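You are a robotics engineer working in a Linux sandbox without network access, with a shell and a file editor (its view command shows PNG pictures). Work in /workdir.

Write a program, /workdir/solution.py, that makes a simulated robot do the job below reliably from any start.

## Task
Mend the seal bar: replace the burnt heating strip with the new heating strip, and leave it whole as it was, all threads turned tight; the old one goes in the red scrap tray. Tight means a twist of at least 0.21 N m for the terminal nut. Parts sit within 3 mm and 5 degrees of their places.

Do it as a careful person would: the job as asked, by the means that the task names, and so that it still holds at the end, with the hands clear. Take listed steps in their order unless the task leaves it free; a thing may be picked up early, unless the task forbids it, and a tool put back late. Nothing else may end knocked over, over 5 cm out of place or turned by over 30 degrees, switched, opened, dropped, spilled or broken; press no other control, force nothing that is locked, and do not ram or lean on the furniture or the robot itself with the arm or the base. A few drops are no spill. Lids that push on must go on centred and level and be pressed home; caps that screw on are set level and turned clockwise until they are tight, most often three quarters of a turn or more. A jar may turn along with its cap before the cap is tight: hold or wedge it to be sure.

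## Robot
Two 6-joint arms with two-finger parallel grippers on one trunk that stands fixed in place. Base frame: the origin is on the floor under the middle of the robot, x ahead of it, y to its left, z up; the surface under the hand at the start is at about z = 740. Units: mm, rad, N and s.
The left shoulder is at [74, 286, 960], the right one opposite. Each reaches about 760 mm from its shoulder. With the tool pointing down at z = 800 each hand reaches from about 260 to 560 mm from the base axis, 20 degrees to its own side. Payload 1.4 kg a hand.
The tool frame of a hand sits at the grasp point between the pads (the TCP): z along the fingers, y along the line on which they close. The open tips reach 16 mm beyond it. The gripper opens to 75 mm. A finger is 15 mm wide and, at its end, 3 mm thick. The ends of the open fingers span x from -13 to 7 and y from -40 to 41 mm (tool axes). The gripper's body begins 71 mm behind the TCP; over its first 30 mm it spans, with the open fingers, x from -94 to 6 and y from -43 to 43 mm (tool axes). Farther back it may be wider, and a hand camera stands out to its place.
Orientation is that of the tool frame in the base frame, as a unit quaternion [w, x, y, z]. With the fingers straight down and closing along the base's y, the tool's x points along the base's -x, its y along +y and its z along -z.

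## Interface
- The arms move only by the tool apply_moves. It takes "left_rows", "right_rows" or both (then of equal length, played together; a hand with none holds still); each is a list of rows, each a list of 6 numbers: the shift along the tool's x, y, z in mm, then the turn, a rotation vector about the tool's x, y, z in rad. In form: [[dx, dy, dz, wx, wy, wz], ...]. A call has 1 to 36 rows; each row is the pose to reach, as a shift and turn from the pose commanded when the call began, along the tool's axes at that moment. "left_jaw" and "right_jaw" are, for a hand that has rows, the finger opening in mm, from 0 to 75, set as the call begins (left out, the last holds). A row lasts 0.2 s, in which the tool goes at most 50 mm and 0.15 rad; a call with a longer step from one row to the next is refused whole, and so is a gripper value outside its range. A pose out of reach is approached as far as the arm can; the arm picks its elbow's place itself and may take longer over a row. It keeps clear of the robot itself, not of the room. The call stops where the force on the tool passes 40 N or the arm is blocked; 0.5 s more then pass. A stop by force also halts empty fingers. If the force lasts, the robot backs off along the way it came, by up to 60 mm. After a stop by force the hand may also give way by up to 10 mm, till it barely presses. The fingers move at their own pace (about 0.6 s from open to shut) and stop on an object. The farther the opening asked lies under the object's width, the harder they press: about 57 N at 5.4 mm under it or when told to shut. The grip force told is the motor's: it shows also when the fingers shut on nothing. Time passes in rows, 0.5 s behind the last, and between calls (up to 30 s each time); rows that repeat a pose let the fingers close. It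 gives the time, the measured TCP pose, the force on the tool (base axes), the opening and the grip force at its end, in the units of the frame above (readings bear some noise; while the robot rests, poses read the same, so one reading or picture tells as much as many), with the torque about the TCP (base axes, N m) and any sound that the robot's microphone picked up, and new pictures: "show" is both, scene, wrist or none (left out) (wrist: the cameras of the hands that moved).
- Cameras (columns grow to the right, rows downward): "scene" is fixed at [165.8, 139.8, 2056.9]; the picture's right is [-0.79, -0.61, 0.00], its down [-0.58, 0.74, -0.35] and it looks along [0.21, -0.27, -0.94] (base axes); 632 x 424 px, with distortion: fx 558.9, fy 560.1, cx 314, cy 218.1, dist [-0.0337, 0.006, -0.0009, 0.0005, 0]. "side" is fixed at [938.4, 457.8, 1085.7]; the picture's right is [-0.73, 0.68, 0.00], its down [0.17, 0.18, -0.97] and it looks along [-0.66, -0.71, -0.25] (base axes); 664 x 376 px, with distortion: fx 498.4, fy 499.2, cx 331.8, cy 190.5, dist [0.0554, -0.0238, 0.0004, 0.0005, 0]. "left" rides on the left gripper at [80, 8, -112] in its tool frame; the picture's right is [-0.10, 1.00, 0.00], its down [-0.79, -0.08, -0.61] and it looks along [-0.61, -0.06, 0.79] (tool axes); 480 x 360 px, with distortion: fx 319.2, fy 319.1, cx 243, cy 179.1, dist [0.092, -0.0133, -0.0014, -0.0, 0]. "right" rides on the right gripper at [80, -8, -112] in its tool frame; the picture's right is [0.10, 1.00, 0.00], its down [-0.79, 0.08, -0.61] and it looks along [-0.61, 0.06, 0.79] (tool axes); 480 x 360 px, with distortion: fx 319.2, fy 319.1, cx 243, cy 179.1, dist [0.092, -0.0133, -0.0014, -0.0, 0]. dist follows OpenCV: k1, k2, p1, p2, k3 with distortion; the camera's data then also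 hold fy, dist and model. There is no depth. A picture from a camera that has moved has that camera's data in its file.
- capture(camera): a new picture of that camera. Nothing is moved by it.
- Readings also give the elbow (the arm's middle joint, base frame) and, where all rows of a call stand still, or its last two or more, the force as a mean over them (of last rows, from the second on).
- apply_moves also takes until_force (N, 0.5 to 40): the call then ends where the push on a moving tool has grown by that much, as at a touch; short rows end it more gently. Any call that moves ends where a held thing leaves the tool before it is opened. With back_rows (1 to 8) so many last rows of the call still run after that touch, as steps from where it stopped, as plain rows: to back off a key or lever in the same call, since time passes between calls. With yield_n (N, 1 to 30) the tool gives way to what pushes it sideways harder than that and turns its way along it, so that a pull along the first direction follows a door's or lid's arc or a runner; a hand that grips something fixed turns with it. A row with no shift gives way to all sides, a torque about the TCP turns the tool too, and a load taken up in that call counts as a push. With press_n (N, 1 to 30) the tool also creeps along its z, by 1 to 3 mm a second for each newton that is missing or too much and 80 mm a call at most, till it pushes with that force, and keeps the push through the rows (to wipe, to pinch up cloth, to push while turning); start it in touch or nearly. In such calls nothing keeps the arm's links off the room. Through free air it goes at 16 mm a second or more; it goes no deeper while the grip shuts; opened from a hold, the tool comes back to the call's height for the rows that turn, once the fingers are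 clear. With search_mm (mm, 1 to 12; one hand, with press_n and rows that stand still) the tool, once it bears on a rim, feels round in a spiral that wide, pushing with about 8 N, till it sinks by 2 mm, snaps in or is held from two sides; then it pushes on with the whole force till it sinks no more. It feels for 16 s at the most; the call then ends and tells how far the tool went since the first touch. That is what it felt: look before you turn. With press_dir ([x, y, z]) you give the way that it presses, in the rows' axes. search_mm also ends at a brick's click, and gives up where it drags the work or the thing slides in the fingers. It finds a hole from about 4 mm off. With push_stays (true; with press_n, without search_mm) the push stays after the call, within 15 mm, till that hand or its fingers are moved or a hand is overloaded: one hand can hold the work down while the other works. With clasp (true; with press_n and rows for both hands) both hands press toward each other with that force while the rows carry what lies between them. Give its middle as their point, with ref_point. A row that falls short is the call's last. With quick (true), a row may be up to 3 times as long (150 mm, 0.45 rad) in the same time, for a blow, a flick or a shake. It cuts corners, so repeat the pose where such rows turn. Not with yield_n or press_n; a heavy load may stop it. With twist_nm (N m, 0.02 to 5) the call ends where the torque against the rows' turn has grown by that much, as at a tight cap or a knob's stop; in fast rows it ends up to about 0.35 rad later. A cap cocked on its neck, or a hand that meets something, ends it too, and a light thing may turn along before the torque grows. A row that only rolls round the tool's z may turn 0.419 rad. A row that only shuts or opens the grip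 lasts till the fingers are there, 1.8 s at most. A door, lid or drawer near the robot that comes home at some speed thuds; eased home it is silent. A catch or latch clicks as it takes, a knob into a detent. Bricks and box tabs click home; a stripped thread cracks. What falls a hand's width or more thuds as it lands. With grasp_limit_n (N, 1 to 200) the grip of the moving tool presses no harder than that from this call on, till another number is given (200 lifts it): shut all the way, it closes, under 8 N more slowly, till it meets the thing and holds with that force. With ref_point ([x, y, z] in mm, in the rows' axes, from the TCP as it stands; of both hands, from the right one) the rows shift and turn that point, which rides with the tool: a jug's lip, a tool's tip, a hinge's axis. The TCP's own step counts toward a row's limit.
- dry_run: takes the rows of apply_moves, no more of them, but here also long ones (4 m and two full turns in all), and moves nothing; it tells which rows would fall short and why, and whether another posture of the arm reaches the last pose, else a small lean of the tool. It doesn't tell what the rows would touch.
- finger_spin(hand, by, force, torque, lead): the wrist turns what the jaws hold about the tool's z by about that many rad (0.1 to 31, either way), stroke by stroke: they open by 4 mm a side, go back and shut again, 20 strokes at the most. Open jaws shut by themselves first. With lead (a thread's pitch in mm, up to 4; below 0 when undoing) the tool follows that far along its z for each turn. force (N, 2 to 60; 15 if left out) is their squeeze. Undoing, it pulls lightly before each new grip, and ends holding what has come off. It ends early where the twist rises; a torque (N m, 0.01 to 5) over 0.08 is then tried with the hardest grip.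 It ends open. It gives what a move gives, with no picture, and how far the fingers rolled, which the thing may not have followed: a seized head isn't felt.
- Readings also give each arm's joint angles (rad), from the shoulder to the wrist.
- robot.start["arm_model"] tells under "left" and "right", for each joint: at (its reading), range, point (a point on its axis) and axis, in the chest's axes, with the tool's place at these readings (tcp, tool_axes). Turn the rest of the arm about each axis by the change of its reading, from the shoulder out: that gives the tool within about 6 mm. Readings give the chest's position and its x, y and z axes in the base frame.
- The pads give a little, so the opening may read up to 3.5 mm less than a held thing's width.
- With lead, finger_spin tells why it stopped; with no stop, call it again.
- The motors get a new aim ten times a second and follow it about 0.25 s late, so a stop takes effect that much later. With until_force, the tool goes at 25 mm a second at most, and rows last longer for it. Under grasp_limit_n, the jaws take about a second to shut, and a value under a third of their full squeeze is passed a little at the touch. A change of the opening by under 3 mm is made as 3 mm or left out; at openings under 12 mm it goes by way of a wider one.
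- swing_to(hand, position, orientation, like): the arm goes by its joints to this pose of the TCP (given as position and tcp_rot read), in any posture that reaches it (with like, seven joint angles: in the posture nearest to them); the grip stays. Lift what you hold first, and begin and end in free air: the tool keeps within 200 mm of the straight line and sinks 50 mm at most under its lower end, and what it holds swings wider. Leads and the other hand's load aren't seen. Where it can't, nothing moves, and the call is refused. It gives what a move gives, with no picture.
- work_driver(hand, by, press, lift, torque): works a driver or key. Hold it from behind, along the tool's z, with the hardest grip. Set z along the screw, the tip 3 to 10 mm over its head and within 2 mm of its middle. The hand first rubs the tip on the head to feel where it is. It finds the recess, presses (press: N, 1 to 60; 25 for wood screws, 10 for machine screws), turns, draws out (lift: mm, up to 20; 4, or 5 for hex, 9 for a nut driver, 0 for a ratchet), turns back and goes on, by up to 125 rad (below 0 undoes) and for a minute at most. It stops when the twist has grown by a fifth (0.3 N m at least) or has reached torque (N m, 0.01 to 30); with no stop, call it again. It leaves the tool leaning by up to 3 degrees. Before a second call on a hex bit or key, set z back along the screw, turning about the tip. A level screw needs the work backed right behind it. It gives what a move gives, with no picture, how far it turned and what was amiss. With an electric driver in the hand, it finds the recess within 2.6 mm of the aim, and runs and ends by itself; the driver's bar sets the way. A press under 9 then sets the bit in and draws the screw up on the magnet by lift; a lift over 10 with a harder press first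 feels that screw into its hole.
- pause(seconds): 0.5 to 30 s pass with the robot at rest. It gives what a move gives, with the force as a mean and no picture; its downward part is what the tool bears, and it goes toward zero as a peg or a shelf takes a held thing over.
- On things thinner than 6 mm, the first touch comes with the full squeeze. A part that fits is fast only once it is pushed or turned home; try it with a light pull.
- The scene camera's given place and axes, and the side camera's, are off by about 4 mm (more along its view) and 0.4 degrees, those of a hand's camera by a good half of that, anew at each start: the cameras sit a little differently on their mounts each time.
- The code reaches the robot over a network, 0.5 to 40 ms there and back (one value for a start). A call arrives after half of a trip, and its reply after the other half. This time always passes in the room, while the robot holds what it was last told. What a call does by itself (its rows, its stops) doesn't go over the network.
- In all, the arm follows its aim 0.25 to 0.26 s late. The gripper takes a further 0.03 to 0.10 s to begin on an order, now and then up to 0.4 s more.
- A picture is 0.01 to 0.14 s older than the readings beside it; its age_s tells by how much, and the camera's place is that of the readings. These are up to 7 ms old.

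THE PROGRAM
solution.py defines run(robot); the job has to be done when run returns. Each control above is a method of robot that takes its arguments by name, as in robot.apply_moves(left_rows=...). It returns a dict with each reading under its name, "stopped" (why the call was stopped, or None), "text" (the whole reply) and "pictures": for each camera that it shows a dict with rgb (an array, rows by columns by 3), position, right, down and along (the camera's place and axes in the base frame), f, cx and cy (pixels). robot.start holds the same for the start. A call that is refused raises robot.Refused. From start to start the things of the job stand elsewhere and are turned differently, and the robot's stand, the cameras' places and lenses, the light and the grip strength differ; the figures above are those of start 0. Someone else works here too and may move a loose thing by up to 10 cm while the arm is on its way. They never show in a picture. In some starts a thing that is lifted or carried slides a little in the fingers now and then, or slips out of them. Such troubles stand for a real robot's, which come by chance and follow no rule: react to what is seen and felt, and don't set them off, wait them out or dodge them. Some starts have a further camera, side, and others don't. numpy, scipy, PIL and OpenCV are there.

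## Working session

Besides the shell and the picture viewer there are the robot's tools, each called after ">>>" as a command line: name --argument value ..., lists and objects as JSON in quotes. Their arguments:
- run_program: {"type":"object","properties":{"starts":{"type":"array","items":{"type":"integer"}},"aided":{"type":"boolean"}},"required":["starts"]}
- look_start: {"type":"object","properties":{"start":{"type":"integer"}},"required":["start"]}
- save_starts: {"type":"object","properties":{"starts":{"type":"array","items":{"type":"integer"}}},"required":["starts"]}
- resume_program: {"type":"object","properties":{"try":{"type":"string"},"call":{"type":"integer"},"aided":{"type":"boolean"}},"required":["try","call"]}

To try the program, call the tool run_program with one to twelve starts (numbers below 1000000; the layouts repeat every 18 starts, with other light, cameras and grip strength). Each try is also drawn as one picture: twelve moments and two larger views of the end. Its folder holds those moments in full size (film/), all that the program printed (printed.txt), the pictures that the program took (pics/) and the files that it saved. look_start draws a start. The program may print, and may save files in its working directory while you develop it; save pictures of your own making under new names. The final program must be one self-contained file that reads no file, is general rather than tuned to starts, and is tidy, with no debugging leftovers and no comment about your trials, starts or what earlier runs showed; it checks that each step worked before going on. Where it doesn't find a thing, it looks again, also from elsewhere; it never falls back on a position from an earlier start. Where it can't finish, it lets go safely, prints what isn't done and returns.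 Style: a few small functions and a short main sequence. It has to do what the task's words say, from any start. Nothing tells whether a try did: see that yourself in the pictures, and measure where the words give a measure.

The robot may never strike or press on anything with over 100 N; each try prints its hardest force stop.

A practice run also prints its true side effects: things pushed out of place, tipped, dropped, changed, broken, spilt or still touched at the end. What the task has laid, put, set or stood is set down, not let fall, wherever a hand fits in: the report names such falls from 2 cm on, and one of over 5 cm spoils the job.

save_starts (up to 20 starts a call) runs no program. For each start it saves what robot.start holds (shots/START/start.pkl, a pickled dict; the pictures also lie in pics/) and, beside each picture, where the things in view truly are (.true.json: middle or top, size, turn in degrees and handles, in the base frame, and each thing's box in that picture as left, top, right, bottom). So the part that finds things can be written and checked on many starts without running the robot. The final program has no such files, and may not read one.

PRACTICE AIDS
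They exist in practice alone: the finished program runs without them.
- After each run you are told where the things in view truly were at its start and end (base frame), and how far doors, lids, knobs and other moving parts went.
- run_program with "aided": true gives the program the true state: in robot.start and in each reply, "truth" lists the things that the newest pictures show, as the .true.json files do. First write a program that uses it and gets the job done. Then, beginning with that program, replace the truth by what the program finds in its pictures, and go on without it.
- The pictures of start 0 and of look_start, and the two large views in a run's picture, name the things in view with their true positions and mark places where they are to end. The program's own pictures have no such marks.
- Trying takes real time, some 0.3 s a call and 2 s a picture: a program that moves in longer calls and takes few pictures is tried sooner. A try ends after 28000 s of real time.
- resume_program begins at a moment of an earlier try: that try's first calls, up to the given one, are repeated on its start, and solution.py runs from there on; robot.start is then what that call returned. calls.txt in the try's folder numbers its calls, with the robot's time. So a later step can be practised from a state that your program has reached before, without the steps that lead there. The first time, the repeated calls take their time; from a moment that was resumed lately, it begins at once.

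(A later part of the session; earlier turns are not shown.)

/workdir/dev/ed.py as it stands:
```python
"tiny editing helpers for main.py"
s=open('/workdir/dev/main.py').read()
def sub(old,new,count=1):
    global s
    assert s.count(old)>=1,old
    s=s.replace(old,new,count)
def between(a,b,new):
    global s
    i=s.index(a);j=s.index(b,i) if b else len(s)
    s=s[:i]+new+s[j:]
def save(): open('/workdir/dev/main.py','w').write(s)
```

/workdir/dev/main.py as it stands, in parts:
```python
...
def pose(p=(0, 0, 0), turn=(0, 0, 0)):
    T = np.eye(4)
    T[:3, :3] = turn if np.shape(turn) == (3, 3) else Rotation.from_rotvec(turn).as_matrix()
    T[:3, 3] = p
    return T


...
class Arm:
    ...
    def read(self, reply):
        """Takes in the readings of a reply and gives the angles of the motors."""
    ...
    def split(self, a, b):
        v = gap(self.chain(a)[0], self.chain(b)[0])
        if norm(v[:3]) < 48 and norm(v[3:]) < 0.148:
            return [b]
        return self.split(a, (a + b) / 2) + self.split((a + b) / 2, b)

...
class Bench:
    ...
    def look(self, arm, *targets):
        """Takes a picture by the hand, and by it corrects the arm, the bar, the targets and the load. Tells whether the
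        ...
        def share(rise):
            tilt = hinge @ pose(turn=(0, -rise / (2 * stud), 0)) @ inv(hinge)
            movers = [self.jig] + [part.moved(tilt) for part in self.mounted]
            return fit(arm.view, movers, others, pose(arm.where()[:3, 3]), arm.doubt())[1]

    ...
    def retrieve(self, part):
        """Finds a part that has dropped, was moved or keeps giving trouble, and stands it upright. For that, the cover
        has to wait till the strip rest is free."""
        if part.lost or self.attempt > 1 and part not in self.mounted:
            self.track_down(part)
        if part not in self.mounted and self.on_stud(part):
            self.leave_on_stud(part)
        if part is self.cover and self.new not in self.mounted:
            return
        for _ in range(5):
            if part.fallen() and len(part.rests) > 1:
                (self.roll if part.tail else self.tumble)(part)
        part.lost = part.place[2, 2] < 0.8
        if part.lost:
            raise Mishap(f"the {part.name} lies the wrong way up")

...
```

```bash
cd /workdir && sed -n '/^STEP 7/,/^STEP 8/p' runs/088_start100004/dbg.txt | cut -c1-210 | tail -24; python - <<'EOF'
import glob,re
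for f in sorted(glob.glob('runs/088*/dbg.txt')):
    L=open(f).read().split('\n');run=[]
    for i,l in enumerate(L):
        if l.startswith('    at'): run.append(l.strip()[3:])
        else:
            if len(run)>10 and '100004' not in f or len(run)>14: print(f,L[i-len(run)-1][-90:],'\n',' '.join(run),'\n',l[:100])
            run=[]
EOF
sed -n '/^STEP 8/,/^STEP 9/p' runs/088_start100002/dbg.txt | grep -v "^  plan" | sed 's/| jig.*| seal bar/| bar/' | cut -c1-130 | head -60
```

```text
  look 229  | jig 0.93/0.93 arm(0.8 -1.3 0.1|-0.0 -0.1 -0.1) | seal bar 0.92 0.1 -0.0 0.0 -0.1° | load 0.62/0.65(0.0 -0.0 -0.0|-0.0 -0.1 -0.0)
  look 231  | jig 0.76/0.76 arm(-0.5 -0.9 -0.4|-0.1 0.1 -0.1) | seal bar 0.64 0.2 -0.2 0.0 -0.1° | load 0.64/0.68(-0.2 0.0 0.2|-0.0 -0.0 0.1) at [-157.1    0.3   93.5] far [158.9  -1.4  99.2]
  look 233  | jig 0.78/0.77 arm(0.2 0.0 0.4|0.0 -0.1 -0.0) | seal bar 0.64 -0.5 -0.1 0.0 0.1° | load 0.66(-0.6 -0.0 0.2|-0.0 0.0 0.1) at [-157.6   -0.9   72.7] far [158.4  -1.2  77.5]
    at [-3.4  6.2 -0.6] [154.5   5.    8.7]
    at [ 4.7 -0.5 -1. ] [162.3  -0.8  13.6]
    at [ 5.2  0.1 -0.8] [162.9  -0.8  13.3]
    at [ 5.4 -1.4 -1.2] [163.1  -0.3  13. ]
    at [ 6.4  0.5 -1.1] [164.1  -0.8  13. ]
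    at [ 4.9 -0.9 -0.8] [162.6  -0.4  14.4]
    at [ 8.  -1.2 -0.9] [165.7  -1.4  14. ]
    at [ 5.3  1.3 -1. ] [162.9  -0.3  13.7]
    at [ 4.2 -2.7 -0.7] [161.9  -2.6  13.5]
    at [ 7.7  1.5 -1.1] [165.4   0.7  13. ]
    at [-0.3  0.5 -6.9] [157.4   0.4   5.6]
    at [-0.1  0.1 -4.9] [157.    0.1  18.4]
    move 246 r (-0.6 -1.0 0.5|-0.0 -0.1 0.1) F [-2.4 -2.   0.2] M -0.03 jaw 13.0
    move 247 r (-0.3 -0.0 2.0|0.0 -0.1 -0.0) F [ 0.  -1.1  2.5] M 0.07 jaw 13.0
  held 248  | load 0.67(-0.4 -0.0 0.1|-0.0 -0.0 0.3)
    at [1.1 1.5 0.6] [159.1   0.4   1.6]
  look 251  | jig 0.78/0.82 arm(0.2 -0.8 -0.2|-0.1 0.0 -0.1) | seal bar 0.78 -0.7 0.1 0.0 0.1° | new strip 0.83 1.6 -0.0 0.0 -0.6°
  look 254  | jig 0.66/0.71/0.83 arm(-0.2 0.5 0.5|0.0 -0.1 0.1) | seal bar 0.77 -0.6 0.9 0.0 -0.3°
  far end 0.85 [-0.2  1.8  0. ]
  truth [('new heati', [440.0, -64.0, 778.0], -135.0, 0), ('non-stick', [571.0, -135.0, 762.0], -141.0, 0), ('end clamp', [417.0, -254.0, 747.0], 180.0, 0), ('end clamp', [365.0, -314.0, 747.0], 22.0, 0), ('ter
STEP 8 put the cover back n=254 t=0
runs/088_start100004/dbg.txt  0.68 -0.6 -0.2 0.0 0.1° | load 0.72(-0.8 0.0 -0.1|0.0 0.0 -0.0) at [-157.5   -0.3   72.8] 
 [ 1.7  7.8 -0.5] [ 1.7 -2.9 -0.2] [ 0.8  0.1 -7.4] [ 0.8 -0.7 -0.5] [ 1.  -0.2 -0.4] [ 1.  -2.1 -0.6] [ 1.8  0.2 -0.5] [ 0.7 -1.1 -0.5] [ 3.2 -0.  -0.4] [ 1.3  1.4 -0.4] [ 0.4 -2.5 -0.4] [ 2.9 -0.2 -0.4] [ 0.6 -0.3 -0.5] [ 0.2 -2.2 -0.5] [ 1.7  1.5 -0.5] [ 0.3 -1.9 -0.4] [ 2.7 -0.2 -0.4] [ 0.8  1.1 -0.7] [-0.2 -3.  -0.5] [ 3.2  0.6 -0.3] [ 0.3 -1.2 -0.5] [ 0.5 -2.6 -0.3] [ 1.1  1.3 -0.5] [ 0.1 -2.7 -0.6] [ 2.7  0.5 -7.3] 
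     move 339 r (1.1 1.6 3.3|0.2 -0.0 -0.0) F [1.  1.4 4.3] M 0.07 jaw 25.2
runs/088_start99995/dbg.txt l bar 0.58 0.6 -0.7 0.0 0.0° | load 0.74(0.0 0.1 -0.0|0.0 -0.2 0.1) at [157.   -0.9  71.3] 
 [ 1.8  7.4 -1.1] [ 0.  -2.   0.3] [ 0.2  0.3 -7.6] [ 0.2 -0.9 -0.1] [0.3 0.2 0. ] [-0.4 -1.1 -0.1] [ 0.9  0.9 -0.1] [-0.7 -1.3 -0. ] [ 1.  -0.1 -0.1] [ 0.6  0.4 -0.2] [-0.1 -0.8 -0.2] [ 1.7  0.3 -6.4] 
     move 309 r (0.9 0.6 3.2|-0.1 0.1 0.1) F [0.6 1.4 5.3] M 0.00 jaw 25.4
STEP 8 put the cover back n=249 t=0
    at [-157.4  -67.6  -27. ] [-301.   220.4  -27. ]
    at [-157.4  -67.6  -27. ] [-301.   220.4  -27. ]
  look 251  | bar 0.74 -0.1 -0.2 0.0 0.0° | cover 0.82 -1.6 -0.2 0.0 -0.1°
  look 253  | bar 0.74 -0.2 0.0 -0.0 0.1° | cover 0.74 1.7 0.2 0.0 -0.1°
    move 254 l (-0.4 0.8 0.1|0.0 -0.0 0.1) F [-2.1 -0.3  1.9] M 0.01 jaw 37.9
    move 255 l  F [-2.1  0.2  1.2] M -0.01 jaw 20.9
    at [-158.   -67.4  -27. ] [-300.4  220.6  -27. ]
    move 256 l (-2.1 0.7 -1.6|-0.1 0.5 0.1) F [ 0.9  0.2 -1.3] M 0.01 jaw 20.9
  look 257  | bar 0.73 -0.0 -0.3 0.0 0.0° | load 0.83(0.1 0.0 0.2|0.3 0.2 0.2)
    move 258 l (-1.3 1.6 -1.4|0.6 0.3 0.5) F [-7.2  2.4 -1.1] M -0.02 jaw 20.9
  look 259  | bar 0.64 -0.2 -0.0 0.0 -0.0° | load 0.77(0.1 0.0 0.2|0.3 0.1 0.2) at [-145.9   -1.3   93.4] far [142.1   1.4  98.3]
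  look 261  | bar 0.67 -0.4 0.2 0.0 -0.1° | load 0.69(0.1 0.1 0.2|0.3 0.2 0.2) at [-143.4   -0.9   54.4] far [144.5  -2.6  59.7]
    at [-1.5  6.1 -2. ] [142.2   7.2  11.6]
    at [-0.7 -0.4 -8.5] [143.1   0.5   3.2]
    move 264 l (0.2 -1.0 -0.7|-0.1 -0.0 -0.1) F [-3.7  1.6  0.6] M -0.01 jaw 20.9
    move 265 l (1.5 0.8 2.6|0.0 -0.1 0.3) F [ 2.7 -1.9  0.7] M 0.01 jaw 20.9
  held 266  | load 0.77(0.0 0.1 0.3|0.2 0.3 0.2)
    at [1.6 1.7 1. ] [145.6   3.7   0.7]
  look 267  | bar 0.65 -0.1 -0.2 0.0 0.0° | cover 0.80 0.4 -2.9 0.0 -0.0°
    at [2.9 0.4 0. ] [146.9   0.3   0. ]
  look 269  | bar 0.69 -0.5 -0.2 0.0 -0.1° | cover 0.75 -0.3 -0.3 0.0 0.1°
    at [-2.   1.4  0. ] [142.    1.8   0. ]
  look 271  | bar 0.69 -0.1 -0.6 -0.0 0.1° | cover 0.77 0.9 2.0 0.0 0.1°
    at [-1.4  0.8  0. ] [142.6   1.7   0. ]
  look 273  | bar 0.65 -0.5 -0.8 0.0 -0.1° | cover 0.83 0.3 0.2 0.0 0.1°
    at [2.6 0.3 0. ] [146.6   1.7   0. ]
  look 277  | bar 0.70 -0.6 -0.1 0.0 -0.2° | cover 0.80 -0.0 -1.0 0.0 -0.1°
    at [2.9 0.6 0. ] [146.9   1.7   0. ]
  MISHAP 277 the cover is not midway between the studs thread<transfer<deliver<refit<persist
    move 278 l  F [-0.2  0.  -1.1] M 0.05 jaw 51.8
    at [2.9 0.6 0. ] [146.9   1.7   0. ]
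  look 281  | bar 0.74 -0.6 0.3 0.0 -0.2° | cover 0.76 0.1 0.5 0.0 0.0°
  look 283  | bar 0.69 -0.6 -0.2 0.0 -0.1° | cover 0.83 -0.1 -0.9 0.0 -0.1°
    move 284 l (0.4 -1.2 0.8|-0.1 -0.2 -0.3) F [-0.3  0.1  1.9] M 0.03 jaw 31.9
    move 285 l  F [-2.2  0.9  1. ] M 0.11 jaw 20.9
    at [3.3 0.6 0. ] [147.3   1.6   0. ]
    move 286 l (-0.1 -0.3 -0.6|0.1 0.2 -0.0) F [-3.8  1.8 -1.4] M -0.04 jaw 20.9
  look 287  | bar 0.63 -0.3 0.1 0.0 0.1° | load 0.85(1.1 -0.0 0.5|0.0 0.2 -0.6) at [-140.7    0.4   88.3] far [147.3   0.6  87.2]
  look 289  | bar 0.73 -0.5 0.2 0.0 -0.1° | load 0.79(1.1 -0.1 0.5|0.1 0.1 -0.6) at [-144.6    0.2   94.2] far [143.3   1.9 101.7]
  look 291  | bar 0.66 -0.5 0.2 0.0 -0.1° | load 0.71(1.1 0.0 0.4|-0.0 0.1 -0.5) at [-145.3   -0.4   54.2] far [142.6  -1.7  61.5]
    at [-1.3  7.5 -1.8] [142.4   9.4  10.4]
    at [-0.1 -0.9 -7. ] [143.6   0.2   5.6]
    move 294 l (0.8 -0.4 0.2|-0.1 0.0 0.1) F [-7.9  2.6  1.2] M -0.01 jaw 20.9
    move 295 l (2.2 0.4 2.9|-0.0 -0.2 0.1) F [ 4.8 -1.9  0.6] M -0.02 jaw 20.9
  held 296  | load 0.75(1.0 0.1 0.5|-0.0 0.1 -0.4)
    at [2.  1.5 1.3] [146.    1.5   1.9]
  look 297  | bar 0.60 -0.1 -0.0 0.0 0.0° | cover 0.75 -0.4 -3.2 0.0 -0.3°
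    at [3.2 0.4 0. ] [147.2  -1.2   0. ]
  look 299  | bar 0.69 -0.4 -0.2 0.0 -0.1° | cover 0.75 0.1 -0.3 0.0 0.3°
    at [-1.4  0.8  0. ] [142.6   0.7   0. ]
  look 301  | bar 0.65 -0.4 -0.6 0.0 0.0° | cover 0.75 1.2 1.1 0.0 0.1°
    at [-0.8  0.9  0. ] [143.2   1.4   0. ]
  look 303  | bar 0.63 -0.2 -0.8 0.0 0.1° | cover 0.83 -0.2 1.6 0.0 -0.0°
    at [ 1.8 -0.4  0. ] [145.8  -0.1   0. ]
  look 307  | bar 0.72 -0.6 -0.1 0.0 -0.1° | cover 0.80 -0.2 -1.2 0.0 0.0°
    at [ 2.7 -0.7  0. ] [146.7  -0.1   0. ]
  MISHAP 307 the cover is not midway between the studs thread<transfer<deliver<refit<persist
    move 308 l  F [ 0.3 -1.3 -1.5] M 0.04 jaw 51.8
    at [ 2.7 -0.7  0. ] [146.7  -0.1   0. ]
```

```bash
cd /workdir/dev && grep -n "share(0.6" main.py; grep -n "def sound" -A40 main.py; grep -n "def centre" -A45 main.py
```

```text
1149:        return max(share(height), share(0.6 * height)) > share(0) + 0.03
1217:    def sound(self, arm, seat):
1218-        """Taps beside the mark to learn the true level and how far the arm misses its aim. Gives the seat at that
1219-        level, the spot tapped and the spot to aim at."""
1220-        backwards, sideways = (inv(self.bar.place @ seat) @ arm.where())[:2, :2].T
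1221-        spot = aim = beside = 6.5 * sideways - ALOOF * backwards
1222-        for _ in range(2):
1223-            felt, spot = self.tap(arm, seat, arm.load.rims[0], spot, aim), aim
1224-            aim = spot + 0.75 * (beside - felt[:2])
1225-            if felt[2] > -3:
1226-                break
1227-        return up(seat, max(-3, felt[2])), spot, aim - 6.5 * sideways
1228-
1229-    def sink(self, arm, seat, rim, last, middle):
1230-        """Taps round the middle till the load sinks below a rim, and gives the spot where it did. Where the rim is felt
1231-        to be higher than thought, the seat is raised to match."""
1232-        for spot in TAPS + middle:
1233-            felt, last = self.tap(arm, seat, rim, last, spot), spot
1234-            if felt[2] < -3.4 and norm(felt[:2]) < (8 if arm.load.tail else BESIDE):
1235-                return spot
1236-            seat[2, 3] += max(felt[2], 0)
1237-        raise Mishap(f"the {arm.load.name} does not go on")
1238-
1239-    def descend(self, arm, seat, floor):
1240-        """Feels the load's way down to the floor over its seat. A long part goes tail first, as the camera shows that
1241-        end; its far end sways as it sinks, till it catches."""
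1242-        part = arm.load
1243-        seat, spot, middle = self.sound(arm, seat)
1244-        for rim in part.rims:
1245-            spot = middle = self.sink(arm, seat, rim, spot, middle)
1246-        if part.tail:
1247-            arm.move(*[self.poised(arm, seat, 2.5 + (rim - 8) * 0.8 ** k, spot + (np.sin(1.3 * k), 0),
1248-                                   (part.rims[0] + 8) * (1 - k / 32), 5 * np.sin(0.8 * k) * np.sin(0.1 * k) ** 0.5)
1249-                       for k in range(32)])
1250-            arm.move(self.poised(arm, seat, -1.5, spot, far=-1), pace=5)
1251-        else:    # a clamp is kept off the cover's end
1252-            arm.move(self.poised(arm, seat, floor - 3.5, spot - (2.5 * (part in self.clamps), 0)), pace=3)
1253-        arm.picture()
1254-        arm.sight_load(self.but(part))
1255-        if self.offset(part, seat)[2] > floor + (5 if part.tail else 2.7):
1256-            raise Mishap(f"the {part.name} does not go down")
1257-        if part in self.nuts and self.look(arm) and norm(self.offset(part, seat)[:2]) > BESIDE:
1278:    def centre(self, arm, seat):
1279-        """Slides the cover on the bar till it leaves room for both clamps."""
1280-        goal = arm.where()
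1281-        for _ in range(4):
1282-            self.look(arm, self.cover)
1283-            miss, before = self.offset(self.cover, seat)[:2] - (ALOOF, 0), arm.where()
1284-            if abs(miss[0]) < 0.8:
1285-                break
1286-            goal = pose(-self.cover.place[:3, :2] @ miss) @ goal
1287-            arm.move(goal)
1288-            self.cover.place = flat(*gap(arm.where(), before)[:2]) @ self.cover.place
1289-
1290-    def check_far_end(self, part):
1291-        arm = self.peer(part, [(part.tail - 10, 0, 0)])
1292-        level, caught = leeway(1.5, 1, 0.7, 0.3, 0.1, 0.2), leeway(1.5, 1, 0.7, 2, 3, 1)
1293-        near_end = part.place @ flat(-part.tail)
1294-        motion = wary_fit(arm.view, [part], self.but(part) + arm.hand(), near_end, level, caught, 0.12)[0]
1295-        if 2 * part.tail * (motion @ part.place)[2, 0] > 9:
1296-            raise Mishap(f"the far end of the {part.name} is not down")
1297-
1298-    def transfer(self, part, support, places):
1299-        """Moves a part to one of the places on the support. Gives the arm and its grip."""
1300-        if part.tail and part not in self.mounted:
1301-            self.drag_clear(part, *self.plan(part, support, places)[1:4])
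1302-        _, arm, grip, turn, k = self.plan(part, support, places)
1303-        part.place = part.place @ turn
1304-        stance = inv(part.upright()) @ part.place
1305-        if support is not self.bar:
1306-            part.refuge = support, places[k] @ stance
1307-        elif part not in self.mounted:
1308-            part.refuge = self.top, part.place
1309-        self.take(arm, part, inv(stance) @ grip)
1310-        if support is self.bar:
1311-            self.thread(arm, places[k])
1312-        else:
1313-            self.put(arm, *part.refuge)
1314-        return arm, grip
1315-
1316-    def deliver(self, part, support, place):
1317-        """Moves a part to a place on the support. One that lies badly for that is first laid more handily."""
1318-        places = [place @ turn for turn in part.turns]
1319-        direct = self.cost(part, support, places)
1320-        if direct > 7:
1321-            least, arm, grip = self.plan(part.at(support.place @ place), support, places)[:3]
1322-            heights = self.heights(part)
1323-            spots = [spot for spot in self.spots(part) if arm.effort(spot @ grip, heights) < 2]
```

```bash
cd /workdir/dev && sed -n 1125,1216p main.py; sed -n 1257,1278p main.py
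```

```text
        arm.load, part.lay = part, part.place
        self.mounted = [other for other in self.mounted if other is not part]
        self.lift(arm)
        self.look(arm)

    def on_stud(self, part):
        """Whether the part is a nut that stands upright on its stud."""
        x, y, z = self.offset(part, part.seat)
        return part in self.nuts and part.place[2, 2] > 0.93 and np.hypot(x, y) < 12 and -3 < z < 16

    def leave_on_stud(self, nut):
        nut.place, nut.astray = up(self.bar.place @ nut.seat, min(nut.undone, NUT_TURNS)), False
        self.mounted.append(nut)

    def bar_raised(self, arm, height):
        """Whether the hand's camera shows that the end of the bar has come up with the load, by about the height."""
        def share(rise):
            tilt = hinge @ pose(turn=(0, -rise / (2 * stud), 0)) @ inv(hinge)
            movers = [self.jig] + [part.moved(tilt) for part in self.mounted]
            return fit(arm.view, movers, others, pose(arm.where()[:3, 3]), arm.doubt())[1]

        arm.picture()
        stud, others = arm.load.seat[0, 3], self.but(self.jig, *self.mounted) + arm.hand()
        hinge = self.bar.place @ flat(-stud)
        return max(share(height), share(0.6 * height)) > share(0) + 0.03

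    def comes_free(self, arm):
        """Raises a nut a little, too little to draw the bar out of its jig, and tells whether it comes up alone."""
        T = arm.where()
        for height in range(11, 35, 4):
            arm.move(up(T, height))
            rise = gap(arm.where(), T)[2]
            if rise > 7:
                return not self.bar_raised(arm, rise)
        return False

    def lift(self, arm):
        """Lifts the load, unless it is a nut whose thread holds."""
        T = arm.where()
        if self.on_stud(arm.load) and not self.comes_free(arm):
            arm.move(T, pace=3)
            arm.load.undone = NUT_TURNS - 1
            self.leave_on_stud(arm.unload(arm.load.place))
            raise Mishap("the nut is still on its thread")
        arm.rise(pace=7)

    def let_go(self, arm, part):
        """Opens the fingers and looks whether the part stays at its place, or how it has tipped."""
        arm.move(arm.where())
        arm.move(up(arm.where(), 25), pace=10, jaw=arm.width + 16)
        if part.fallen():
            self.examine(part)
        else:
            self.look(arm, part)

    def put(self, arm, support, place):
        """Sets the load down at a place on the support. What has to end under the beam is slid there, tail first."""
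        def over(height, slid=1.0):
            return arm.holding(support.place @ place, height, (way * (1 - slid), 0), 25 * (way > 0 and height > 10))

        goal = support.place @ place
        way = max(0, BEAM[0] + 15 - carry(goal, (-arm.load.tail, 0, 0))[0]) / max(goal[0, 0], 0.5)
        arm.travel(over(CARRY - 5, 0))
        arm.goto(over(30, 0), pace=20)
        tray_in_view = support is self.tray and way < 60
        self.look(arm, *([support] if tray_in_view else []))
        arm.goto(over(16, 0), over(16), pace=15)
        arm.move(over(10), over(-4), pace=3)
        if norm(gap(arm.where(), over(0))[:3]) > 45:
            part, heights = arm.load, self.heights(arm.load)
            spot = min(self.spots(part), default=part.lay,
                       key=lambda T: arm.effort(arm.holding(T), heights) + self.whim())
            part.refuge = self.top, spot
            raise Mishap(f"the {part.name} has not got to its place")
        self.let_go(arm, arm.unload(support.place @ place))

    def offset(self, part, seat):
        """Where a part, or the tail of a long one, is from a seat on the bar."""
        return carry(inv(self.bar.place @ seat) @ part.place, (-part.tail, 0, 0)) + (part.tail, 0, 0)

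    def poised(self, arm, seat, height, spot=(0, 0), far=None, sway=0.0):
        """The pose of the tool that has the load at a height over a seat on the bar. The far end of a long load stays
        clear of the rims unless its height is given."""
        far = max(arm.load.rims[0], height) + 8 if far is None else far
        return arm.holding(self.bar.place @ seat, height, spot, far - height, sway)

    def tap(self, arm, seat, rim, last, spot):
        """Lifts the load over a rim, lowers it at another spot and tells where from the rim's middle it then is."""
        hop = 6.5 if rim == arm.load.rims[0] else 4.5
        arm.move(*[self.poised(arm, seat, rim + z, xy) for z, xy in ((hop, last), (hop, spot), (-6.5, spot))], pace=4)
        return self.offset(arm.load, up(seat, rim))

        if part in self.nuts and self.look(arm) and norm(self.offset(part, seat)[:2]) > BESIDE:
            raise Mishap("the nut has gone down beside its stud")

    def thread(self, arm, seat):
        """Brings the load over a stud, or the cover over the strip, and leaves it on its seat."""
        part, floor = arm.load, NUT_TURNS * (arm.load in self.nuts)
        arm.travel(self.poised(arm, seat, CARRY + 5 - seat[2, 3]))
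        self.look(arm)
        arm.goto(self.poised(arm, seat, part.rims[0] + (16 if part is self.cover else 8)), pace=12)
        if not self.look(arm):
            raise Mishap("the bar is not seen clearly")
        self.descend(arm, seat, floor)
        self.mounted.append(arm.unload(up(self.bar.place @ seat, floor)))
        if part is self.cover:
            self.centre(arm, seat)
        self.let_go(arm, part)
        if part is self.cover and abs(self.offset(part, seat)[0] - ALOOF) > 1.5 + 0.2 * self.attempt:
            raise Mishap("the cover is not midway between the studs")
        if part.tail:
            self.check_far_end(part)

    def centre(self, arm, seat):
```

```bash
cd /workdir/dev && python - <<'E'
from ed import *
sub("return max(share(height), share(0.6 * height)) > share(0) + 0.03","return share(height) > share(0) + 0.05")
sub("aim = spot + 0.75 * (beside - felt[:2])","aim = spot + 0.65 * (beside - felt[:2])")
sub("""        for _ in range(4):
            self.look(arm, self.cover)""","""        for _ in range(5):
            self.look(arm, self.cover)""")
sub("goal = pose(-self.cover.place[:3, :2] @ miss) @ goal","goal = pose(-0.75 * self.cover.place[:3, :2] @ miss) @ goal")
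save()
E
cp main.py main_089.py; cp main.py ../solution.py; python -m pyflakes ../solution.py; python -c "import ast;ast.parse(open('/workdir/solution.py').read())"; diff main_088.py main.py; grep -n "open(\|pickle\|truth" ../solution.py
```

```text
1149c1149
<         return max(share(height), share(0.6 * height)) > share(0) + 0.03
---
>         return share(height) > share(0) + 0.05
1224c1224
<             aim = spot + 0.75 * (beside - felt[:2])
---
>             aim = spot + 0.65 * (beside - felt[:2])
1281c1281
<         for _ in range(4):
---
>         for _ in range(5):
1286c1286
<             goal = pose(-self.cover.place[:3, :2] @ miss) @ goal
---
>             goal = pose(-0.75 * self.cover.place[:3, :2] @ miss) @ goal
python3.13: No module named pyflakes
```

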